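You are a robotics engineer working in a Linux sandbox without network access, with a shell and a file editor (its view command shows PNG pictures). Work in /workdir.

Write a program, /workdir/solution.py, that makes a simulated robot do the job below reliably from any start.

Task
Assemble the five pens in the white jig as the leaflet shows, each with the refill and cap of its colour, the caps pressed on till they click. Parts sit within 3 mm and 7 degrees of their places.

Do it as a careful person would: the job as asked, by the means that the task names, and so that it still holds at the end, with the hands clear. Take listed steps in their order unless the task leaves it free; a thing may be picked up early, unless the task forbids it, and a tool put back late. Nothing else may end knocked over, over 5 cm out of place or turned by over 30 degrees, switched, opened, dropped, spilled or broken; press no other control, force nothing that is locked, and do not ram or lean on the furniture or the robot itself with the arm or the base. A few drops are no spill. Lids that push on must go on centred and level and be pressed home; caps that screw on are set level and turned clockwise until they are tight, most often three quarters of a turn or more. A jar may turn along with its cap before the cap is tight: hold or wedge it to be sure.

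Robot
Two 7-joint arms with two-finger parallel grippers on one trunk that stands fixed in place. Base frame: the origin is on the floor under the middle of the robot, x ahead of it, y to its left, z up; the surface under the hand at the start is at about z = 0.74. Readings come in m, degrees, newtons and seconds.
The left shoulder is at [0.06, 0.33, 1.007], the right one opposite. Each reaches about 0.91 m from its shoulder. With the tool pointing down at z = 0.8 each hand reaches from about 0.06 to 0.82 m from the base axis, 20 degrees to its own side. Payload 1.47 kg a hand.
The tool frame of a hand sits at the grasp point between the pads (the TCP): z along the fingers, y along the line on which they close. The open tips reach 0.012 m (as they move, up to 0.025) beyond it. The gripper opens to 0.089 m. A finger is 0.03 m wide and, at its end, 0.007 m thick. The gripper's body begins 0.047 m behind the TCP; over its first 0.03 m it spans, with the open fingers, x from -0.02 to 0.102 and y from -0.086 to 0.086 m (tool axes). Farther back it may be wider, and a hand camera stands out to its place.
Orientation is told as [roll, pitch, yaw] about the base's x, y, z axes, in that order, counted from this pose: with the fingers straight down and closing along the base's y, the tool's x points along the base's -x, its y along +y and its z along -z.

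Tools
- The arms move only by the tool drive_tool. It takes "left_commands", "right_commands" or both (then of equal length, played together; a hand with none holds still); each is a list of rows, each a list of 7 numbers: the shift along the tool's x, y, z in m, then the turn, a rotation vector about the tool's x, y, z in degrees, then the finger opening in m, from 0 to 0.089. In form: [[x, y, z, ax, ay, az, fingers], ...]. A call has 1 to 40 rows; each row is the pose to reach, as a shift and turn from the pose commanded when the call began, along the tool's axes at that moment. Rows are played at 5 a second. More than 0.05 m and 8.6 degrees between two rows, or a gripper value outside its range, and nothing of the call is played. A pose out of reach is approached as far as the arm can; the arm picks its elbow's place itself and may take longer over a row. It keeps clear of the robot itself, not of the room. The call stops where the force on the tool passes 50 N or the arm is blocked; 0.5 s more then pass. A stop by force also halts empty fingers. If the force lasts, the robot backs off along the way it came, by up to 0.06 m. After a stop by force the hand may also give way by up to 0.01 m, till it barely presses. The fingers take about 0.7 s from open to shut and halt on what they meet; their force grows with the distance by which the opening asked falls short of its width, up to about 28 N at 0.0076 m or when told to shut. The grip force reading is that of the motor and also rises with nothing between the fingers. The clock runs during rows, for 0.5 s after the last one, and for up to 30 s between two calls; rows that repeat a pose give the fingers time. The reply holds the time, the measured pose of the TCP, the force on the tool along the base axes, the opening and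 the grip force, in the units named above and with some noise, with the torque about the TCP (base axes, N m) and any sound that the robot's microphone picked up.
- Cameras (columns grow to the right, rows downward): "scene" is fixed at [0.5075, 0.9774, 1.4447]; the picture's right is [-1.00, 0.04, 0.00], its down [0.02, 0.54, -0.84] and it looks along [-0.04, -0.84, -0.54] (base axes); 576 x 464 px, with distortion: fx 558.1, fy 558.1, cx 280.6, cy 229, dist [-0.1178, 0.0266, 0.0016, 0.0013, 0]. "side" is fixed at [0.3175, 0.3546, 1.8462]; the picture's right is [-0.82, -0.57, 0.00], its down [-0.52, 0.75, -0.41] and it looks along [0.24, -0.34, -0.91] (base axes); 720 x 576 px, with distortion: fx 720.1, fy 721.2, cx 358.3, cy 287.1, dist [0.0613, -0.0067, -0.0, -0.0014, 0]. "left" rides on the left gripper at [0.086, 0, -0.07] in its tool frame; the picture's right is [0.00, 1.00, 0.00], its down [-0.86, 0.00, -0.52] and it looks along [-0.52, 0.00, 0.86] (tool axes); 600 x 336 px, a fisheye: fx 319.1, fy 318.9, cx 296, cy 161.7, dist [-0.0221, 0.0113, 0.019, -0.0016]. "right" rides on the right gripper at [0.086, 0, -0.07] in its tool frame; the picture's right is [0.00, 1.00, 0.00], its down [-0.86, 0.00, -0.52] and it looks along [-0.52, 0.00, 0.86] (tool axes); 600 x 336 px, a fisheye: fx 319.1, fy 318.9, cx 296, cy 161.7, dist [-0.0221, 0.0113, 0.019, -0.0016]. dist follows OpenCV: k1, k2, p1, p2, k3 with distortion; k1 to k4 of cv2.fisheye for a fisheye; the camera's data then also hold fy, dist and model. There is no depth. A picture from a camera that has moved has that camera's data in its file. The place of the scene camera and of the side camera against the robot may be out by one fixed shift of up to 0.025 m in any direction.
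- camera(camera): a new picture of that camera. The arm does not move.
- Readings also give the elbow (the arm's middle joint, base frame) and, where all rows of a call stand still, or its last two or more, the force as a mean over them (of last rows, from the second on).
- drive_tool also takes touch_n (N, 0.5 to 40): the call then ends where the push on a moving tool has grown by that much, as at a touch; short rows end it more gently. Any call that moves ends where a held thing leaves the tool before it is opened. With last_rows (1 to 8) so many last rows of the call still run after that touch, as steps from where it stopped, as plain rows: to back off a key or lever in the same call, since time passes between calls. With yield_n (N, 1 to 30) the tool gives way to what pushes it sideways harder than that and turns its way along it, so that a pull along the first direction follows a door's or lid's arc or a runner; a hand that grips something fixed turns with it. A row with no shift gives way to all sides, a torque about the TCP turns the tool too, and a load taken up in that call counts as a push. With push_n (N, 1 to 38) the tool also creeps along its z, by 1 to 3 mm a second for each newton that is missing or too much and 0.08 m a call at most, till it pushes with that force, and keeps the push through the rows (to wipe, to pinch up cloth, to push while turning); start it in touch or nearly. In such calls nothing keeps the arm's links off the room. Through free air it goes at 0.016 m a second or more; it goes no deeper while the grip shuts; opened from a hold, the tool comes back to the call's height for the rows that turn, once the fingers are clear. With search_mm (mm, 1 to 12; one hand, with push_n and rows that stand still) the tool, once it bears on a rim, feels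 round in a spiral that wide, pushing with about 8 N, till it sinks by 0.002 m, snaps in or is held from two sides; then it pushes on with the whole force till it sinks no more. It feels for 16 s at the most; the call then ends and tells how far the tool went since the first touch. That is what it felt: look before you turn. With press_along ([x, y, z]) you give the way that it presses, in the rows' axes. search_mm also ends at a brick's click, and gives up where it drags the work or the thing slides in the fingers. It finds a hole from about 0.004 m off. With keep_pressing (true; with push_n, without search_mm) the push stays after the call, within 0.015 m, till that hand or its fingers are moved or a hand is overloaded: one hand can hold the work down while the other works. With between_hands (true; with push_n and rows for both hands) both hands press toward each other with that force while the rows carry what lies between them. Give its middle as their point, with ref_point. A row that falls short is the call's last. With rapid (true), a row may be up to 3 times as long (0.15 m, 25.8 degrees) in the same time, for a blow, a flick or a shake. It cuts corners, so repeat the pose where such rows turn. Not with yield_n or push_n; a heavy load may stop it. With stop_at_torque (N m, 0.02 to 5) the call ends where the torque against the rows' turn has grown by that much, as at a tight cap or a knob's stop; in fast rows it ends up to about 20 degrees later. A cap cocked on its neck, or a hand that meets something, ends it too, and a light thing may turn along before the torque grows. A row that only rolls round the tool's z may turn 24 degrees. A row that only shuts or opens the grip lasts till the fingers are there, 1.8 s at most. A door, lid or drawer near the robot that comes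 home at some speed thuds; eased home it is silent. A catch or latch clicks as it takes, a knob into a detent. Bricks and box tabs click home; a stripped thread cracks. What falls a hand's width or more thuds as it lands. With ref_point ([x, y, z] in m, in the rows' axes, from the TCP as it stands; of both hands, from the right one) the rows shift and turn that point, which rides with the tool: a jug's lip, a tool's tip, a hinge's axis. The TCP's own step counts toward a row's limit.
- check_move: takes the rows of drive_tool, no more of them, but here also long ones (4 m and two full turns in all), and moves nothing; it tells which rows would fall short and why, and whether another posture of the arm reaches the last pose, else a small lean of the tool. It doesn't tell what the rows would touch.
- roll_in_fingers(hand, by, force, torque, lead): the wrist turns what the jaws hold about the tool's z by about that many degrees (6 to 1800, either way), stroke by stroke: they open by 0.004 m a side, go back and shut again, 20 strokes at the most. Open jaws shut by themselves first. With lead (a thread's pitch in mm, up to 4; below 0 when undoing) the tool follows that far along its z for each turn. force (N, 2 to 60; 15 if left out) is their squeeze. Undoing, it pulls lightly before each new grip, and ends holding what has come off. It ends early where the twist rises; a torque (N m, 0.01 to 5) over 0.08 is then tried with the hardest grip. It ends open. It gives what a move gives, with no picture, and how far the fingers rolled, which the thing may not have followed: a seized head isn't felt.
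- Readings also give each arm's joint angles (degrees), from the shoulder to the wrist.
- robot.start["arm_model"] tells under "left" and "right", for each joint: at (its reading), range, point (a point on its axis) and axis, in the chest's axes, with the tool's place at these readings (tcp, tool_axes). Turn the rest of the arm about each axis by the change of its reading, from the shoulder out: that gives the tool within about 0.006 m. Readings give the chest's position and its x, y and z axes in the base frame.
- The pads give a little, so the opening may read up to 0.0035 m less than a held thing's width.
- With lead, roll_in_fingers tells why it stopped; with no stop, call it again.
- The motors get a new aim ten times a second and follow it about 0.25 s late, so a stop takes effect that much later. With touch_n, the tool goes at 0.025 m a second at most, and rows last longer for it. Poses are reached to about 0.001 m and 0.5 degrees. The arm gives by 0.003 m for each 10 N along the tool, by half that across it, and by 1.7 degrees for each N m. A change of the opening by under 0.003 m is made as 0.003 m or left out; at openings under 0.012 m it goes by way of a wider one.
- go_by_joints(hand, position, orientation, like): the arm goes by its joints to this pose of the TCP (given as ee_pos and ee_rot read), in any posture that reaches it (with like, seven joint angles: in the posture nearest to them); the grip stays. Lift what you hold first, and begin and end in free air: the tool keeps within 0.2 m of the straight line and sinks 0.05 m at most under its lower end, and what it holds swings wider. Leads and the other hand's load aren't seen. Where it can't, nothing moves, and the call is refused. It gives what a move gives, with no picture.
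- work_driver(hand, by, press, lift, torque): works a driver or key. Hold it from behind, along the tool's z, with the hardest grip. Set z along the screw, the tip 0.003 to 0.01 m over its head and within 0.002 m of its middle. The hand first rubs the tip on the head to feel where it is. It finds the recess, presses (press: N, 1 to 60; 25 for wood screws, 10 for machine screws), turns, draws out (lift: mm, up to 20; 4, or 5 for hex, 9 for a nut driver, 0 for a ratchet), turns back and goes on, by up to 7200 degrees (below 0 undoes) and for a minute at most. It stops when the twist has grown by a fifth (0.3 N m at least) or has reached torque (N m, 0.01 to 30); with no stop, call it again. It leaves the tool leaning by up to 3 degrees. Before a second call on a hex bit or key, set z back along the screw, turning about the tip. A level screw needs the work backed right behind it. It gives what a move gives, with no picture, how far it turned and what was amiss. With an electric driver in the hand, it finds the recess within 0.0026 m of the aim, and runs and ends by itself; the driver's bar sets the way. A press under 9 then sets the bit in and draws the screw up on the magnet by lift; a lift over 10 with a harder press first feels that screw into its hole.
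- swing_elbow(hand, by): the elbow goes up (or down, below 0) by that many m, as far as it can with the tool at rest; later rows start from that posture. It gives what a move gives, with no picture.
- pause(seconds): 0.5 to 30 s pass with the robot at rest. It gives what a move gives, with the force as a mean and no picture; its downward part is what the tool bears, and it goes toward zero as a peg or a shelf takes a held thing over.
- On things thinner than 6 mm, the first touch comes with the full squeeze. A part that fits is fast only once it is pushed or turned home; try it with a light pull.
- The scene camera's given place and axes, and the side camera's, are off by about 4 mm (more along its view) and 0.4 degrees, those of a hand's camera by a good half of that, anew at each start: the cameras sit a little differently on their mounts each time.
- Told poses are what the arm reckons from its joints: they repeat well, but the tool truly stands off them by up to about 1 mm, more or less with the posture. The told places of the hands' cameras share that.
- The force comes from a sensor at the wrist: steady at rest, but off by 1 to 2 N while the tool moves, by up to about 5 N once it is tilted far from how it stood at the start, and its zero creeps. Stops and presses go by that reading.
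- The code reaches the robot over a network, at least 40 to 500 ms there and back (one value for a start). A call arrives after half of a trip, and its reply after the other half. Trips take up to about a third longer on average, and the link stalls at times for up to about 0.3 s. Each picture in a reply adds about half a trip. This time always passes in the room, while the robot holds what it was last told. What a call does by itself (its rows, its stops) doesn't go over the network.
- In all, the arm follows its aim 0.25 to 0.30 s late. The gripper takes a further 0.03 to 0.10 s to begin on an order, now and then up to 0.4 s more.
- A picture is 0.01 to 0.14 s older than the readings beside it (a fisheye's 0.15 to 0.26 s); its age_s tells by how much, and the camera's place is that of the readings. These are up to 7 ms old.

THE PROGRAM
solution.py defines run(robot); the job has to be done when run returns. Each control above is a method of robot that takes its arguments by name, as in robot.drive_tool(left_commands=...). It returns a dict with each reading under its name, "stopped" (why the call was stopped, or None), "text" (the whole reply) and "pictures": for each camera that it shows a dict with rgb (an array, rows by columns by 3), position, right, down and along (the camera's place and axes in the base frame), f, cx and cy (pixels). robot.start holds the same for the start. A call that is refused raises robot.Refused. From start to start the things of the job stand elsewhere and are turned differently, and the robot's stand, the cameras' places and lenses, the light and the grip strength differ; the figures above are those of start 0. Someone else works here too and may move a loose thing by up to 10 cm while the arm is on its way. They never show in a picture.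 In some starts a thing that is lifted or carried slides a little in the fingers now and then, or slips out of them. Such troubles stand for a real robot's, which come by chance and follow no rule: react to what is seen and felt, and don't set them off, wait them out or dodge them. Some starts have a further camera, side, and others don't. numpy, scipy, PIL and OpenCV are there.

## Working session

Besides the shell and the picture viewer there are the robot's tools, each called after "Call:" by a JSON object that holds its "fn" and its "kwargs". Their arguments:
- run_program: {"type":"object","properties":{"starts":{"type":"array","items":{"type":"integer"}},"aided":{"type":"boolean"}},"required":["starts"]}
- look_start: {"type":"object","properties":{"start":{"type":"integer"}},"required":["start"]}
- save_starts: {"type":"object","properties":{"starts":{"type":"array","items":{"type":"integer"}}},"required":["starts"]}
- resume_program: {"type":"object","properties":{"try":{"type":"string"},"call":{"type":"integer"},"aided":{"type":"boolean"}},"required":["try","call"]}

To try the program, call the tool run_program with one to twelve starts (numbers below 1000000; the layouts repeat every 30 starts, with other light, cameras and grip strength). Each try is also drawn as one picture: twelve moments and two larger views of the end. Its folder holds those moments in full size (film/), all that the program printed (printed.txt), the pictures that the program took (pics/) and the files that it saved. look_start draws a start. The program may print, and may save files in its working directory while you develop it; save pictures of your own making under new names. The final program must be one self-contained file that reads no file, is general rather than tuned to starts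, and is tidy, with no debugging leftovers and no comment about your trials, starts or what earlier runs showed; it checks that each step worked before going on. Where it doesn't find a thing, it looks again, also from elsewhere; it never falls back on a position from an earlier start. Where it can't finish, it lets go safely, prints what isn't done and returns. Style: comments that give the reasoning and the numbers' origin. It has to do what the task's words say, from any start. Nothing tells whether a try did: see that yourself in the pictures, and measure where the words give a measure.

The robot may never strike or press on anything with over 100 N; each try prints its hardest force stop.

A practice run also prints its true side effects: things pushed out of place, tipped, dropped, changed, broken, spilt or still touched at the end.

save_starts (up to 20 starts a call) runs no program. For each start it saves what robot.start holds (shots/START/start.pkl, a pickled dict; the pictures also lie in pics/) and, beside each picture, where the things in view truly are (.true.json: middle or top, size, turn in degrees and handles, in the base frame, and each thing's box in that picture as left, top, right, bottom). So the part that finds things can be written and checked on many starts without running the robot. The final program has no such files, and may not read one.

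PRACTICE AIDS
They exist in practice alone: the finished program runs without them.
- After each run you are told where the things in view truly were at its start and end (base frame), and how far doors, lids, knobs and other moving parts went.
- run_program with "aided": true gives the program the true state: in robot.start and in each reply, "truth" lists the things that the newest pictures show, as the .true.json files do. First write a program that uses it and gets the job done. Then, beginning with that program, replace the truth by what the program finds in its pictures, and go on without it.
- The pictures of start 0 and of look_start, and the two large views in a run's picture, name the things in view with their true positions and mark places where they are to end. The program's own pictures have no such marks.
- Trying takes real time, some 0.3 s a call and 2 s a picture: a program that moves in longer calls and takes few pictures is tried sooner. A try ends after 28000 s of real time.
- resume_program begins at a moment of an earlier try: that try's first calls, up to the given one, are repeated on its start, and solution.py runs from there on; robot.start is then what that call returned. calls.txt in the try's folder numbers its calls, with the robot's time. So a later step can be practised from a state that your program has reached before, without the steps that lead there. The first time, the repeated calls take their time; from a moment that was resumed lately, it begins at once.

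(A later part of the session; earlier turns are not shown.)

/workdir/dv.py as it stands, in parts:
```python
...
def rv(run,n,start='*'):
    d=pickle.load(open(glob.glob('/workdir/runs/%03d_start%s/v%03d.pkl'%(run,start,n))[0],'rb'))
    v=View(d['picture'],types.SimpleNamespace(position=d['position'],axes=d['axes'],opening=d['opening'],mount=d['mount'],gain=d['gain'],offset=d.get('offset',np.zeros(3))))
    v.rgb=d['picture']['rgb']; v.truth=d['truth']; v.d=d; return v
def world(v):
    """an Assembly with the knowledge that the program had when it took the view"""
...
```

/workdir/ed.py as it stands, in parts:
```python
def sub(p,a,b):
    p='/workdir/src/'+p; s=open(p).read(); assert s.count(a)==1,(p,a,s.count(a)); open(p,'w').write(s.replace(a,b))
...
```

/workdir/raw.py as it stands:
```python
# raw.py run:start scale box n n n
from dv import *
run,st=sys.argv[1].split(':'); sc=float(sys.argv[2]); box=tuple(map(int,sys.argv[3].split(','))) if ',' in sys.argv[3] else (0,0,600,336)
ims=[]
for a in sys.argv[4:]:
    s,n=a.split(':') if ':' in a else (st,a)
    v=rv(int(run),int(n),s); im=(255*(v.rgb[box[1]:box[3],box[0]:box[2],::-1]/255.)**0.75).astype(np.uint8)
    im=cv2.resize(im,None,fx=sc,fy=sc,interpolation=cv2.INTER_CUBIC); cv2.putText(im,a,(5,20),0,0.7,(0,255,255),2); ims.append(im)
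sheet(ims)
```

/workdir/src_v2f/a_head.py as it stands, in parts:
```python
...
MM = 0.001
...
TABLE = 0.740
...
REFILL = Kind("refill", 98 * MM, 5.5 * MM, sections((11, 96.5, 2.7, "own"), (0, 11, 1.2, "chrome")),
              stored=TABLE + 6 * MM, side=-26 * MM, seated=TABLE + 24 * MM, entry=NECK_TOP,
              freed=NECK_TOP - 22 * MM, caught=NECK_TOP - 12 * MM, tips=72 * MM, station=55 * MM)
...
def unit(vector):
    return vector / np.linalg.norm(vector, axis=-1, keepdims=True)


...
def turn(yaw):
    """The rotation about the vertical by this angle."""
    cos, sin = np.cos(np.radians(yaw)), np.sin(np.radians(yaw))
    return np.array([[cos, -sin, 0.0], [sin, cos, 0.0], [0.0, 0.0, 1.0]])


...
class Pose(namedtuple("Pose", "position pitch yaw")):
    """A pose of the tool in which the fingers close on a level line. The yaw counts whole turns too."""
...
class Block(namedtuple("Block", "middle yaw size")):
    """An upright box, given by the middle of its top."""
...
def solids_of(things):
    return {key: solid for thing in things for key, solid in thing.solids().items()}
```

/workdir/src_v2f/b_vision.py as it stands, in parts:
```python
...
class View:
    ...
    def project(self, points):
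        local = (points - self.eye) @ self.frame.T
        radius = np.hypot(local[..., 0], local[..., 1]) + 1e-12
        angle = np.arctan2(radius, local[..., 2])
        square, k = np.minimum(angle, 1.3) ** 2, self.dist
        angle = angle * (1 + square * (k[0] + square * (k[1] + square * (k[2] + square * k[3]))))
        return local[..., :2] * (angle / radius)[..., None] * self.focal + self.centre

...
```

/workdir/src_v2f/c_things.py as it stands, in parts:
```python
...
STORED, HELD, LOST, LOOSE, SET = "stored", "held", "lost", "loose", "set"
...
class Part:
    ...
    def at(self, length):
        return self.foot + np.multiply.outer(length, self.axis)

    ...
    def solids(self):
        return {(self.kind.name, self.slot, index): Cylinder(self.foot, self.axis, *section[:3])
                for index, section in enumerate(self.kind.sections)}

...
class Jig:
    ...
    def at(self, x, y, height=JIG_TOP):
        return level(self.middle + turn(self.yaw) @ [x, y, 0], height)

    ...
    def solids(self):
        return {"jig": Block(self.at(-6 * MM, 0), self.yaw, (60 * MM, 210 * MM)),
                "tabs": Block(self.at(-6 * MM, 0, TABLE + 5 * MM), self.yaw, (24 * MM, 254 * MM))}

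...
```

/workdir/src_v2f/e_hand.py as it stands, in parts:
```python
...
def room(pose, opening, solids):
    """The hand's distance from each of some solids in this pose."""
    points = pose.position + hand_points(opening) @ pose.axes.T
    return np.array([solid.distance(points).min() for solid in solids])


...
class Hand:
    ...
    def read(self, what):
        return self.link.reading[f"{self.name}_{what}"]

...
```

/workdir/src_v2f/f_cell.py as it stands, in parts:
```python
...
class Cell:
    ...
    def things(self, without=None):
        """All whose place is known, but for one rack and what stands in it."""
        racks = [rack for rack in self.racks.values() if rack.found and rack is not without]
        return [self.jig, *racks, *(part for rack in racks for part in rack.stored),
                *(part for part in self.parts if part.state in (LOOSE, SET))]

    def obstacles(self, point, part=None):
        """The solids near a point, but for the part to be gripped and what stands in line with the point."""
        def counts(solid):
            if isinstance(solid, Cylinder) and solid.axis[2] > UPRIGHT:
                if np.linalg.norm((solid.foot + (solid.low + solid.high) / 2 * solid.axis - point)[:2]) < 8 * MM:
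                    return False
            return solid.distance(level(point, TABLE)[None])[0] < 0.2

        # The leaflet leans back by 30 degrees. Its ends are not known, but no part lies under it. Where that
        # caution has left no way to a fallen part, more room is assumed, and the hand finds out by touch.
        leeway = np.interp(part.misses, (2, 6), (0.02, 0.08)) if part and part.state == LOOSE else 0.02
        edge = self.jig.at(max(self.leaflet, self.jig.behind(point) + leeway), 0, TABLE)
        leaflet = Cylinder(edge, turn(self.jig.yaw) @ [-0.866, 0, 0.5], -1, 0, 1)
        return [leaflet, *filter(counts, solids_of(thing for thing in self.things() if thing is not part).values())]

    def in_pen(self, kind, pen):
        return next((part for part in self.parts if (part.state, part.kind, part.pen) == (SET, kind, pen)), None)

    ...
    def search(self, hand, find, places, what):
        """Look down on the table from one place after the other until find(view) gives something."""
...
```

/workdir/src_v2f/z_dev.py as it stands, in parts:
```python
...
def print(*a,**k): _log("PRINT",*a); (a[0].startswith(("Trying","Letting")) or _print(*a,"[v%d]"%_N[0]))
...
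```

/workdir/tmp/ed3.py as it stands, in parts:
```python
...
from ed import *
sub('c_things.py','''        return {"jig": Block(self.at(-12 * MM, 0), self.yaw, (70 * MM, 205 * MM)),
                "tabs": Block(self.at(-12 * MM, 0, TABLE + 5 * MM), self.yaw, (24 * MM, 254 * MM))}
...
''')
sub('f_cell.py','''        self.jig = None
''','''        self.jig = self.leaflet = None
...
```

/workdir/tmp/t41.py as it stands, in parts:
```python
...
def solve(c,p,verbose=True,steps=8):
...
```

View /workdir/tmp/a.png

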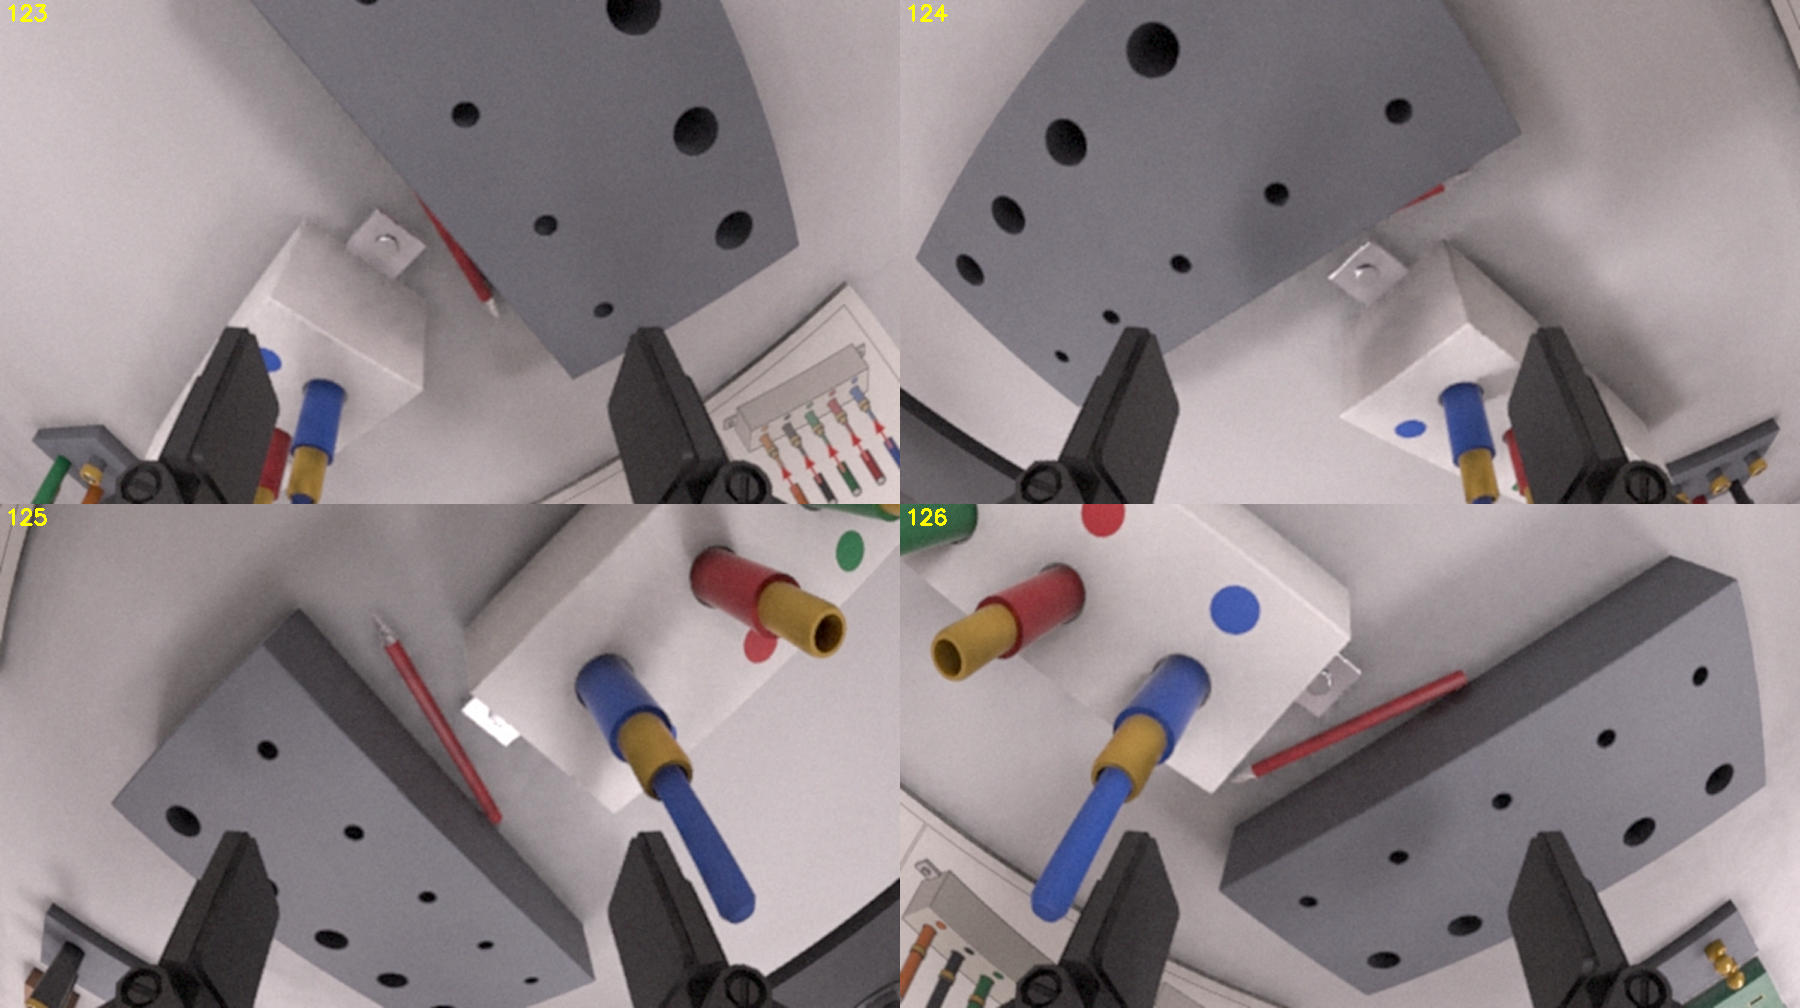

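```bash
cd /workdir && cat > tmp/t53.py <<'E'
from dv import *
V={n:rv(35,n,'128') for n in (123,124,126)}
def tri(obs):
    def f(p): return np.concatenate([V[n].project(p)-(np.array(px)+0.5)/1.5+0.5 for n,px in obs])
    r=least_squares(f,[0.53,0.05,0.745],x_scale=0.001); c=world(V[123])
    return ((r.x-c.jig.middle)@turn(c.jig.yaw)*1000+[0,0,50]).round(1),np.abs(r.fun).max().round(1)
print('screw',tri([(123,(388,243)),(124,(1366-900,273)),(126,(1320-900,683-504))]))
print('corner A',tri([(123,(426,243)),(124,(1372-900,242))]))
print('corner B',tri([(123,(377,209)),(124,(1330-900,277)),(126,(1320-900,715-504))]))
import re
L=open('/workdir/runs/035_start128/log.txt').read().splitlines()
n=[int(re.search(r'look (\d+)',l).group(1)) for l in L[:778] if ' look ' in l][-1]
v=rv(35,n,'128'); c=world(v); r=c.in_pen(REFILL,0)
for z in (0.7803,0.7733):
    print(z,room(Pose(np.array([0.5546,0.056,z]),0,-111),0,r.solids().values())*1000)
E
python3 tmp/t53.py; python3 raw.py 35:128 6 200,110,320,210 123 124; cat tmp/t41.py
```

```text
screw (array([ -5.1, 118.1,   4.9]), np.float64(0.9))
corner A (array([  6.2, 125.5,   2.9]), np.float64(1.4))
corner B (array([ -9.2, 127. ,  10.7]), np.float64(18.0))
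0.7803 [ 2.14303545 32.5981357 ]
0.7733 [ 2.0913889  32.62885853]
import sys; sys.path.insert(0,'/workdir')
from dv import *
def solve(c,p,verbose=True,steps=8):
    for k in range(steps):
        t=time.time(); p.misses=k+1; cost=c.plan(p).cost
        if verbose: print(k,np.round((p.middle-level(c.jig.middle,TABLE))*1000),'cost %.0f'%cost,'%.0fs'%(time.time()-t),flush=True)
        if cost<=(120 if p.misses%3 else 60): return k,cost
        for f in (c.pushing,c.rolling)[::1 if p.misses%2 else -1]:
            t=time.time(); r=f(p)
            if verbose: print('   ',f.__name__,r and (r[0].name,np.round((r[1].position-p.middle)*1000),round(r[1].pitch),round(r[1].yaw),np.round((r[2].position-r[1].position)*1000)),'%.0fs'%(time.time()-t),flush=True)
            if r: break
        if r:
            d=r[2].position-r[1].position
            p.foot=p.foot+(d-3*MM*unit(d) if not r[3] else min(0.4,0.015/np.linalg.norm(d))*d if p.upright else d-0.5*(d@across(p.axis)[0])*across(p.axis)[0])
        elif cost<np.inf: return k,cost
    return None,cost
if __name__=='__main__':
    c=world(rv(30,94,'95')); p=[p for p in c.parts if p.kind is RING and p.pen==2][0]
    p.axis=UP; p.foot=np.array([0.5559,-0.1452,0.74]); p.state=LOOSE
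    print(solve(c,p))
```

View /workdir/tmp/a.png

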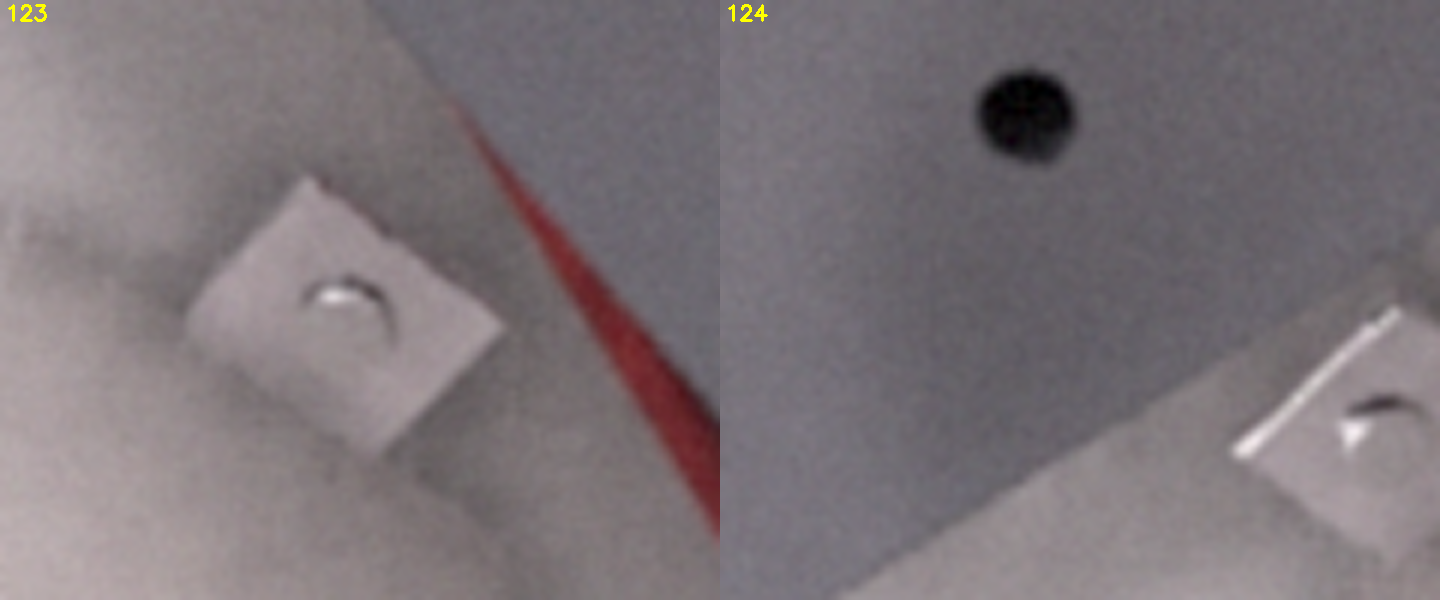

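```bash
cd /workdir && cat > tmp/e52.py <<'E'
from ed import *
sub('c_things.py','''"tabs": Block(self.at(-6 * MM, 0, TABLE + 5 * MM), self.yaw, (24 * MM, 254 * MM))}''','''"tabs with screws": Block(self.at(-6 * MM, 0, TABLE + 7 * MM), self.yaw, (24 * MM, 254 * MM))}''')
sub('f_cell.py','''        return [leaflet, *filter(counts, solids_of(thing for thing in self.things() if thing is not part).values())]
''','''        solids = filter(counts, solids_of(thing for thing in self.things() if thing is not part).values())
        # Anything thinner than 10 mm could pass between the points that stand for the hand.
        return [leaflet, *(solid if isinstance(solid, Block) else solid._replace(radius=max(solid.radius, 5 * MM))
                           for solid in solids)]
''')
E
python3 tmp/e52.py; awk 'length>120' src/[a-y]_*.py; cat > tmp/t54.py <<'E'
from t41 import *
import re
L=open('/workdir/runs/035_start128/log.txt').read().splitlines()
for line,mid,ax in ((584,[0.55,0.0659,0.7427],[-0.95,0.32,0]),(616,[0.5428,0.067,0.7427],[-0.93,0.36,0])):
    n=[int(re.search(r'look (\d+)',l).group(1)) for l in L[:line] if ' look ' in l][-1]
    c=world(rv(35,n,'128')); p=[p for p in c.parts if p.kind is REFILL and p.pen==1][0]
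    p.axis=unit(np.array(ax)); p.foot=np.array(mid)-p.axis*0.049; p.state=LOOSE
    print(solve(c,p))
E
cd tmp && python3 t54.py
```

```text
0 [ 12. 136.   3.] cost inf 1s
    pushing ('left', array([ 56., -21.,  25.]), 12, -270, array([-18.,  -0.,   0.])) 4s
1 [ -3. 136.   3.] cost inf 1s
    rolling None 1s
    pushing None 2s
2 [ -3. 136.   3.] cost inf 1s
    pushing None 2s
    rolling None 1s
3 [ -3. 136.   3.] cost inf 1s
    rolling None 1s
    pushing None 2s
4 [ -3. 136.   3.] cost inf 1s
    pushing None 2s
    rolling None 1s
5 [ -3. 136.   3.] cost inf 1s
    rolling None 1s
    pushing None 2s
6 [ -3. 136.   3.] cost inf 1s
    pushing None 2s
    rolling None 1s
7 [ -3. 136.   3.] cost inf 1s
    rolling None 1s
    pushing None 2s
(None, inf)
0 [  5. 137.   3.] cost inf 1s
    pushing None 5s
    rolling None 0s
1 [  5. 137.   3.] cost inf 1s
    rolling None 0s
    pushing None 5s
2 [  5. 137.   3.] cost inf 1s
    pushing None 5s
    rolling None 0s
3 [  5. 137.   3.] cost inf 1s
    rolling None 0s
    pushing None 5s
4 [  5. 137.   3.] cost inf 1s
    pushing None 5s
    rolling None 0s
5 [  5. 137.   3.] cost inf 1s
    rolling None 0s
    pushing None 5s
6 [  5. 137.   3.] cost inf 1s
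    pushing None 5s
    rolling None 0s
7 [  5. 137.   3.] cost inf 1s
    rolling None 0s
    pushing None 5s
(None, inf)
```

```bash
cd /workdir && ls runs/035_start120 | grep -v "^v" ; ls runs/035_start120/film; cat tmp/rk.py | head -30; grep -l "met something above" runs/03*/log.txt | wc -l; grep -h "TROUBLE" runs/03[345]_*/log.txt | sed 's/^ *[0-9.]* TROUBLE //; s/the \(barrel\|refill\|ring\|cap\) of pen ./PART/; s/\[.*\]//' | cut -c1-60 | sort | uniq -c | sort -rn
```

```text
calls.txt
film
film.png
log.txt
pics
printed.txt
solution.py
00_0s.png
01_41s.png
02_100s.png
03_143s.png
04_206s.png
05_331s.png
06_459s.png
07_709s.png
08_830s.png
09_976s.png
10_1203s.png
11_1347s.png
import sys; sys.path.insert(0,'/workdir')
from dv import *
import re
def after(c,p,r):
    f=p.foot; p.foot=f+(r[2].position-r[1].position)*(0.95 if r[3]<0 else 0.5); k=c.plan(p).cost; p.foot=f; return k
def cases(run):
    for d in sorted(glob.glob('/workdir/runs/%03d_start*'%run)):
        st=d.split('start')[1]; n=0; seen=[]; L=open(d+'/log.txt').read().split('\n')
        for i,l in enumerate(L):
            m=re.search(r'look (\d+)',l)
            if m: n=int(m[1])
            m=re.search(r'seek the (\w+) of pen (\d) -> True .*\[loose mid \[(.*?)\] ax \[(.*?)\]',l)
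            if m:
                mid=np.array(m[3].split(),float)
                if any(np.linalg.norm(mid-x)<0.02 for x in seen): continue
                seen.append(mid); c=world(rv(run,n,st)); p=[p for p in c.parts if p.kind.name==m[1] and p.pen==int(m[2])-1][0]
                p.axis=unit(np.array(m[4].split(),float)); p.foot=mid-p.axis*p.kind.length/2; p.state=LOOSE; p.misses=1
                if run==20: c.leaflet={"13":.206,"11":.082,"7":.136}.get(st,.2)
                m=re.search(r'plan .* -> \(([\w.]+)',L[i+1])
                yield st,n,c,p,float(m[1]) if m and run>20 else None
if __name__=='__main__':
 for run in map(int,sys.argv[1:]):
  for st,n,c,p,cost in cases(run):
    if cost is None: cost=c.plan(p).cost
    if cost<60: continue
    s='%d:%s:%d %s %s ax%s cost %.0f'%(run,st,n,p.kind.name,np.round((p.middle-level(c.jig.middle,TABLE))*1000).astype(int),p.axis.round(1),cost)
    for f in (c.pushing,c.rolling):
        t=time.time(); r=f(p); s+='\n    '+f.__name__+' '+(str((r[0].name[0],np.round((r[1].position-p.middle)*1000).astype(int),round(r[1].yaw),np.round((r[2].position-r[1].position)*1000).astype(int))) if r else 'none')+' (%.0fs)'%(time.time()-t)
        if r: s+=' then cost %.0f'%after(c,p,r)
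    print(s.replace('array',''),flush=True)
2
    181 PART has slipped out of the fingers
     66 no hand can get at PART
     17 PART is not where it was
      5 the fingers met something near PART
      2 the fingers met something above PART
      2 PART does not go into its place
      1 the right hand did not reach : stopped in row 12 (right hand
      1 the right hand did not reach : None
      1 something else is in the place of PART
      1 go_by_joints was refused: it found no way there; nothing mov
```

```bash
cd /workdir && cat > tmp/t55.py <<'E'
import glob,cv2,numpy as np
# first against last moment of each try: what else has moved?
ims=[]
for d in sorted(glob.glob('/workdir/runs/03[45]_start*')):
    f=sorted(glob.glob(d+'/film/*.png')); a,b=cv2.imread(f[0]),cv2.imread(f[-1])
    im=np.dstack([a.mean(2),a.mean(2),b.mean(2)]).astype(np.uint8); im=cv2.resize(im,(316,int(316*im.shape[0]/im.shape[1])),interpolation=cv2.INTER_AREA)
    cv2.putText(im,d.split('/')[-1],(3,12),0,0.4,(0,255,255),1); ims.append(im)
print(a.shape); h=max(i.shape[0] for i in ims)
S=np.zeros((4*h,6*316,3),np.uint8)
for k,i in enumerate(ims): S[k//6*h:k//6*h+i.shape[0],k%6*316:k%6*316+316]=i
cv2.imwrite('/workdir/tmp/a.png',S)
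E
python3 tmp/t55.py; grep -n "met something above\|go_by_joints was\|did not reach\|does not go into\|something else" runs/03[345]_*/log.txt | grep TROUBLE | cut -c1-200
```

```text
(400, 640, 3)
runs/033_start100/log.txt:1075:1493.2 TROUBLE something else is in the place of the cap of pen 3
runs/033_start108/log.txt:734:1062.2 TROUBLE the fingers met something above the cap of pen 5
runs/033_start108/log.txt:845:1238.1 TROUBLE the cap of pen 5 does not go into its place
runs/034_start117/log.txt:675: 888.0 TROUBLE the ring of pen 4 does not go into its place
runs/034_start118/log.txt:2631:5672.4 TROUBLE the right hand did not reach [ 0.549 -0.07   0.794]: None
runs/034_start118/log.txt:2657:5678.4 TROUBLE the right hand did not reach [ 0.549 -0.07   0.794]: stopped in row 12 (right hand): the force on the tool passed its limit at 50 N (the readings are from
runs/035_start121/log.txt:595: 820.3 TROUBLE the fingers met something above the ring of pen 4
runs/035_start128/log.txt:3897:7592.5 TROUBLE go_by_joints was refused: it found no way there; nothing moved
```

View /workdir/tmp/a.png

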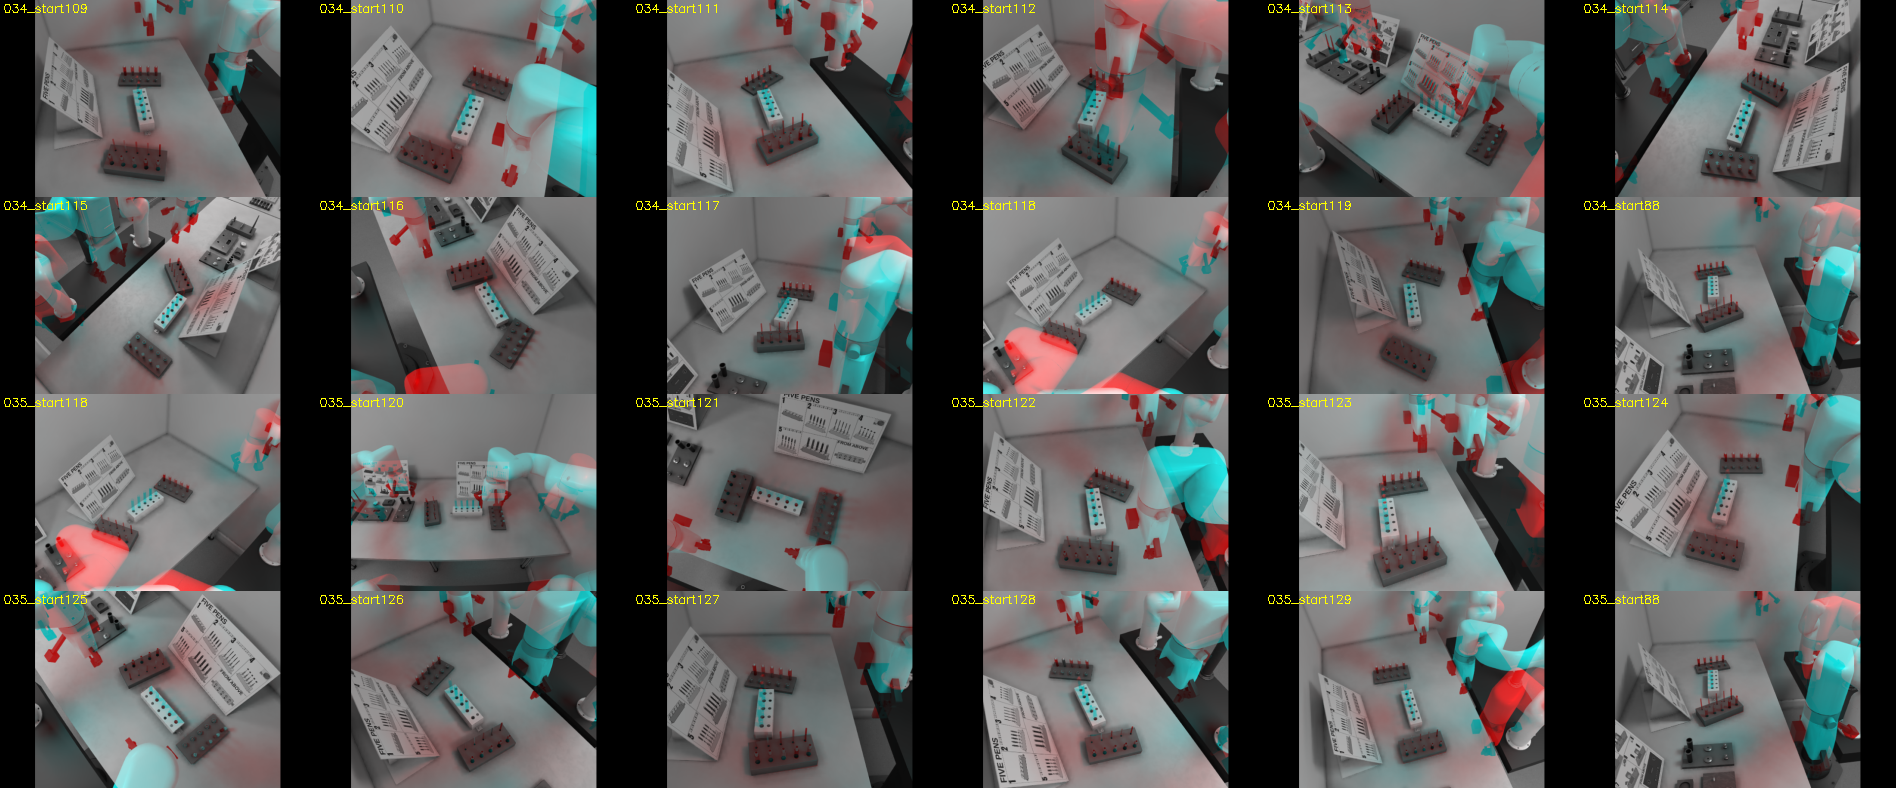

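```bash
cd /workdir && sed -n 3885,3912p runs/035_start128/log.txt | cut -c1-230; echo; grep -n "TROUBLE\|FORCED\|seek\|plan the ring of pen 4\|put_down\|shove\|pushing\|rolling\|follow" runs/035_start121/log.txt | cut -c1-240 | sed -n '/plan the ring of pen 4/,$p' | head -24
```

```text
7569.1    look 1012 left [0.377  0.13   0.9794] [-0.1, 0.1, 37.7]
7573.1      . dr 16 {} [0.3767, 0.1294, 0.9802] [0.0, 0.2, 127.6] F [0.8, -0.1, 2.3] op 0.089 J [-36 -38  56 132  32  74 -48]  
7573.1    look 1013 left [0.3769 0.1295 0.9802] [0.0, 0.2, 127.6]
7577.0      . dr 16 {} [0.3772, 0.1294, 0.9798] [-0.1, 0.2, -142.3] F [0.8, 0.1, 2.4] op 0.089 J [-51 -56  62 130  47  87  29]  
7577.0    look 1014 left [0.3774 0.1295 0.9798] [-0.1, 0.2, -142.3]
7581.0      . dr 16 {} [0.3769, 0.1294, 0.9799] [-0.1, 0.1, -52.1] F [0.7, -0.1, 2.4] op 0.089 J [-63 -74  60 128  58 102 110]  
7581.0    look 1015 left [0.3771 0.1295 0.9799] [-0.1, 0.1, -52.1]
7581.0 follow -> True [  0.5197   0.1355 -12.4699] (1.8s)
7581.0 strays 1012 ['the refill of pen 2[lost mid [0.5458 0.0646 0.7428] ax [-0.92  0.39 -0.  ]]'] (4.0s)
7589.5      . dr 10 {} [0.5452, 0.0638, 0.853] [0.0, 0.0, -48.8] F [0.8, -0.2, 2.4] op 0.089 J [-92 -75  88 100  75  89 119]  
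7589.5    look 1016 left [0.5454 0.0639 0.853 ] [0.0, 0.0, -48.8]
7592.5      . dr 11 {} [0.5457, 0.0646, 1.0001] [0.1, -0.1, -48.8] F [0.8, -0.2, 2.1] op 0.089 J [-96 -65  78  87  65 102 123]  
7592.5 TROUBLE go_by_joints was refused: it found no way there; nothing moved
7592.5 
7592.5    REFUSED go_by_joints {'hand': 'left', 'position': [0.5, 0.15, 1.06], 'orientation': [0, 0, -47.24902365721237], 'like': [22.24902365721237, -20, 0, 125, 0, 80, 155]}
7592.5 PRINT Trying again: go_by_joints was refused: it found no way there; nothing moved.
7592.5 install the refill of pen 2 -> False  (600.1s)
7597.4      . dr 21 {} [0.5386, 0.009, 0.9405] [0.0, -0.4, 179.3] F [0.6, -0.1, 2.4] op 0.089 J [-92 -56  95  89  56  87   1]  
7597.4    look 1017 left [0.5388 0.0091 0.9405] [0.0, -0.4, 179.3]
7597.4    locate the cap of pen 1 0.84 dfoot [0.4 0.1 0. ] dtop [ 0.8  0.1 -0. ] tilt 0.4 true-est [ 1.8 -0.2  0.5] tilt 0 yaw -69.0
7599.5      . dr 6 {} [0.5379, 0.0091, 0.9996] [0.0, -0.3, 179.3] F [0.8, -0.3, 2.2] op 0.089 J [-94 -52  93  82  52  93   3]  
7603.3      . go 0 {} [0.5, 0.1493, 1.0603] [0.1, -0.1, -47.2] F [0.7, -0.2, 2.4] op 0.089 J [  9  -1  13 103   0  78 155]  
7607.7      . dr 19 {} [0.5381, 0.011, 0.9401] [0.0, 0.0, -162.8] F [0.7, 0.0, 2.3] op 0.089 J [16 23 22 94 -9 66 57]  
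7607.7    look 1018 left [0.5383 0.0111 0.9401] [0.0, 0.0, -162.8]
7607.7    locate the cap of pen 1 0.76 dfoot [ 0.5 -0.1  0. ] dtop [ 1.  -0.3 -0. ] tilt 0.5 true-est [1.7 0.1 0.5] tilt 0 yaw -69.0
7611.0      . dr 12 {} [0.5383, 0.0098, 0.9397] [0.0, -0.3, -102.9] F [0.7, 0.0, 2.5] op 0.089 J [ 23  22  13  94  -5  65 114]  
7611.0    look 1019 left [0.5385 0.0099 0.9397] [0.0, -0.3, -102.9]
7611.0    locate the cap of pen 1 0.85 dfoot [ 0.5 -0.1  0. ] dtop [ 0.9 -0.3 -0. ] tilt 0.5 true-est [1.7 0.1 0.5] tilt 0 yaw -69.0

537: 708.9 plan the ring of pen 4 -> (4.267, right, Hold(foot [ 0.   0.  18.3] lean -0.0 side 0.0 st 4), 0.01, -35, -50)  (0.4s)
541: 714.9 follow -> True [ 0.6475 -0.1229  1.0563] (0.3s)
551: 726.6 FORCED DROP the ring of pen 4 1 16
553: 727.9 TROUBLE the ring of pen 4 has slipped out of the fingers
568: 751.0 follow -> True [ 0.6477 -0.1224  0.7809] (3.9s)
586: 789.4 seek the ring of pen 4 -> True the ring of pen 4[loose mid [ 0.6621 -0.0883  0.758 ] ax [0. 0. 1.]]true-est [-0.1  0.3  0. ] tilt 0 yaw -70.0 (11.8s)
587: 789.4 plan the ring of pen 4 -> (82.08, right, Hold(foot [11.2  0.  26.9] lean 16.0 side 0.0 st 5), 0.005, -310, -40)  (11.4s)
595: 820.3 TROUBLE the fingers met something above the ring of pen 4
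607: 837.4 follow -> True [ 0.6471 -0.1227  0.8065] (4.8s)
621: 868.5 seek the ring of pen 4 -> True the ring of pen 4[loose mid [ 0.6623 -0.088   0.758 ] ax [-0. -0.  1.]]true-est [-0.3  0.   0. ] tilt 0 yaw -70.0 (13.0s)
622: 868.5 plan the ring of pen 4 -> (inf, None, None, None, None, None)  (11.6s)
623: 868.5 rolling the ring of pen 4 -> None  (0.0s)
624: 868.5 pushing the ring of pen 4 -> (right, Pose([ 0.6811 -0.0738  0.7788] p-0 y-269), Pose([ 0.4941 -0.0764  0.7788] p0 y-269), False)  (0.4s)
631: 906.4 shove the ring of pen 4 -> None  (0.0s)
644: 932.5 follow -> False [ 0.6471 -0.1227  0.8065] (3.5s)
650: 942.0 follow -> True [ 0.6321 -0.1384  5.3303] (1.3s)
664: 967.9 seek the ring of pen 4 -> True the ring of pen 4[loose mid [ 0.6278 -0.0974  0.758 ] ax [-0.  0.  1.]]true-est [ 0.2 -0.6  0. ] tilt 0 yaw -5.0 (11.3s)
665: 967.9 plan the ring of pen 4 -> (24.51, right, Hold(foot [10.   0.  25.8] lean -0.0 side 0.0 st 5), 0.01, -245, -85)  (7.8s)
700:1019.3 follow -> True [ 0.6327 -0.1399  5.2344] (0.3s)
730:1046.6 follow -> True [ 0.632  -0.1369  5.1485] (0.3s)
771:1085.2 follow -> True [ 0.6316 -0.1366  5.1242] (0.3s)
781:1097.9 FORCED DROP the cap of pen 5 8 14
783:1099.0 TROUBLE the cap of pen 5 has slipped out of the fingers
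794:1112.1 follow -> True [ 0.6335 -0.1373  4.8566] (2.6s)
```

```bash
cd /workdir && sed -n 624,632p runs/035_start121/log.txt | cut -c1-250; sed -n 608,664p runs/035_start121/log.txt | grep look | cut -c1-80; grep -h "^ *[0-9.]* \(pushing\|rolling\).*Pose" runs/03[2345]_*/log.txt | python3 -c "
import sys,re,numpy as np
seen=set()
for l in sys.stdin:
    a,b=[np.array(x.split(),float) for x in re.findall(r'Pose\(\[(.*?)\]',l)]
    k=(tuple(a.round(2)))
    if k in seen: continue
    seen.add(k); print(l.split()[1],l.split()[3],'z %.0f len %.0f'%((a[2]-0.7648)*1000,np.linalg.norm(a-b)*1000),end=' | ')
"
```

```text
 868.5 pushing the ring of pen 4 -> (right, Pose([ 0.6811 -0.0738  0.7788] p-0 y-269), Pose([ 0.4941 -0.0764  0.7788] p0 y-269), False)  (0.4s)
 885.4      . dr 9 {} [0.6624, -0.0881, 0.9362] [-0.2, 0.1, 92.1] F [-0.5, -0.1, -0.5] op 0.0887 J [ 54  51 -57  66  41  82  91]  
 886.6      . dr 3 {} [0.681, -0.0733, 0.9334] [0.4, 0.0, 90.7] F [-0.7, -0.3, -0.1] op 0.0 J [ 47  56 -54  54  42  87  95]  
 892.8    drive dr 19 {'touch_n': 4} [0.6814, -0.0739, 0.8047] [-0.1, -0.1, 90.7] F [-0.4, 0.1, 0.0] op 0.0 J [ 51  63 -51  67  47  71  91]  
 896.6    drive dr 17 {'touch_n': 3} [0.6812, -0.0738, 0.778] [-0.1, -0.1, 90.7] F [-0.5, 0.0, 0.6] op 0.0 J [ 51  65 -52  67  50  69  90] stopped in row 16 (right hand): the force on the tool changed by as mu 
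 904.0    drive dr 34 {'touch_n': 3} [0.5286, -0.0759, 0.7791] [-0.1, -0.1, 90.7] F [-0.2, 0.2, -0.1] op 0.0 J [ 80  46 -58 110  50  53  86]  
 906.4    drive dr 9 {'touch_n': 3} [0.4942, -0.0762, 0.7789] [-0.1, -0.1, 90.7] F [-0.4, 0.1, 0.1] op 0.0 J [ 87  43 -61 118  51  51  86]  
 906.4 shove the ring of pen 4 -> None  (0.0s)
 909.4      . dr 12 {} [0.4947, -0.076, 0.9349] [0.3, 0.0, 90.7] F [-0.4, -0.1, -0.2] op 0.0 J [ 99  31 -80 110  34  68  96]  
 849.9    look 113 right [ 0.6616 -0.0887  0.8557] [-0.3, 0.1, 2.0]
 856.0    look 114 right [ 0.6627 -0.0879  0.8204] [0.0, -0.1, -88.2]
 862.4    look 115 right [ 0.6619 -0.0878  0.8555] [0.0, -0.1, -178.2]
 868.5    look 116 right [ 0.6622 -0.0876  0.8199] [-0.2, 0.1, 92.1]
 911.1    look 117 right [ 0.4941 -0.0758  0.9802] [-0.3, 0.3, 100.3]
 925.0    look 118 right [ 0.494  -0.0769  0.9802] [-0.3, 0.1, -169.6]
 928.8    look 119 right [ 0.4939 -0.0756  0.98  ] [0.1, 0.1, -79.6]
 932.5    look 120 right [ 0.4944 -0.076   0.9797] [-0.3, -0.1, 10.3]
 937.8    look 121 right [ 0.5469 -0.1232  1.0391] [0.2, 0.2, 0.2]
 942.0    look 122 right [ 0.6173 -0.1248  0.9606] [0.0, -0.1, -40.1]
 948.5    look 123 right [ 0.6285 -0.0956  0.8465] [-0.2, 0.1, 2.4]
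 954.8    look 124 right [ 0.628  -0.0939  0.8217] [-0.2, 0.2, -87.3]
 961.6    look 125 right [ 0.6289 -0.0951  0.8465] [0.0, 0.1, -177.6]
 967.9    look 126 right [ 0.6286 -0.095   0.8172] [-0.1, 0.2, 92.5]
rolling cap z 15 len 114 | rolling cap z 14 len 184 | pushing cap z 0 len 75 | rolling cap z 14 len 147 | pushing cap z 0 len 187 | rolling refill z 5 len 165 | pushing barrel z 0 len 63 | pushing ring z 0 len 75 | rolling cap z 14 len 25 | pushing ring z 14 len 187 | pushing ring z 0 len 75 | pushing refill z 0 len 12 | rolling refill z 6 len 30 | rolling refill z 5 len 85 | rolling refill z 5 len 9 | rolling refill z 6 len 39 | rolling refill z 5 len 9 | pushing barrel z 3 len 187 | rolling barrel z 14 len 31 | pushing barrel z 0 len 42 | rolling barrel z 14 len 184 | pushing barrel z 0 len 187 | rolling barrel z 14 len 30 | 
```

```bash
cd /workdir && cat > tmp/t56.py <<'E'
import glob,re,numpy as np
tot=0; N=0
for f in sorted(glob.glob('/workdir/runs/0[23]*_start*/log.txt')):
    run=int(f.split('/')[-2][:3])
    if run<24 or run==31: continue
    L=open(f).read().splitlines(); N+=1; first=set(); jig=None
    for i,l in enumerate(L):
        m=re.search(r"calibrate.*'\[([-\d. ]+)\]', '[-\d.e]+', '\[",l)
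        if m and jig is None: jig=np.array(m[1].split(),float)
        m=re.search(r'TROUBLE (the \w+ of pen \d) has slipped',l)
        if not m: continue
        forced=any('FORCED' in x for x in L[i-3:i]); new=m[1] not in first; first.add(m[1])
        if forced or not new: continue
        pos=re.search(r'\[([-\d., ]+)\]',L[i-1])[1]
        s=next((x for x in L[i:] if ' seek ' in x),''); p=next((x for x in L[i:] if ' plan ' in x),'')
        tot+=1
        mm=re.search(r'\[(\w+) mid \[(.*?)\] ax \[(.*?)\]',s); c=re.search(r'-> \(([\w.]+)',p)
        if mm and jig is not None:
            print(f.split('/')[-2],m[1][4:10],'z',pos.split(',')[2],mm[1],((np.array(mm[2].split(),float)-[*jig[:2],0.74])*1000).round().astype(int),'cost',c and c[1])
print(N,tot)
E
python3 tmp/t56.py
```

```text
025_start22 refill z  0.9853 loose [-98 -86   3] cost 33.11
025_start22 cap of z  0.9561 loose [ -49 -163   44] cost 5.234
025_start29 refill z  0.983 loose [-166  141    3] cost 22.73
026_start30 barrel z  0.94 loose [-125   -4    7] cost 17.13
026_start31 cap of z  0.9617 loose [ -50 -173   44] cost 5.867
026_start48 cap of z  0.9583 loose [-67  49   7] cost 36.03
028_start66 barrel z  0.9403 loose [-88 -37   7] cost 33.51
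028_start69 cap of z  0.9556 loose [-126  -55    7] cost 31.85
028_start73 refill z  0.987 loose [-130  -89    3] cost 16.78
028_start75 refill z  0.9147 loose [-11 162  54] cost 2.385
028_start75 cap of z  0.9564 loose [ -37 -183    7] cost 17.79
029_start82 barrel z  0.9413 loose [-216 -134    7] cost 32.74
029_start82 barrel z  0.9206 loose [184 -44   7] cost 23.02
029_start85 cap of z  0.9563 loose [ -42 -139    7] cost 38.71
030_start88 cap of z  0.9346 loose [-123  -11    7] cost 31.41
033_start104 refill z  0.9621 loose [-104  -43    3] cost 37.26
033_start105 refill z  0.9838 loose [-93 -82   3] cost 33.59
033_start88 refill z  0.9883 loose [-104    6    3] cost 14.57
034_start109 cap of z  0.9331 loose [-80   0  30] cost 5.652
034_start109 cap of z  0.9559 loose [-106 -112   30] cost 6.42
034_start117 cap of z  0.9591 loose [-91 -33   7] cost 17.19
034_start88 cap of z  0.9575 loose [-152  -54    8] cost 16.49
035_start125 barrel z  0.9421 loose [-99 -64   7] cost 14.72
035_start125 refill z  0.9204 stored [-24 187  54] cost 1.831
035_start126 barrel z  0.8924 stored [-54 240  50] cost 1.811
035_start127 refill z  0.9201 loose [-144  134   55] cost 8.653
035_start127 cap of z  0.9338 loose [-151 -146    7] cost 17.44
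035_start127 cap of z  0.9561 loose [   0 -198   44] cost 7.155
035_start128 barrel z  0.9416 loose [-112   66    7] cost 33.74
035_start88 refill z  0.9138 loose [-91 169  54] cost 8.653
90 30
```

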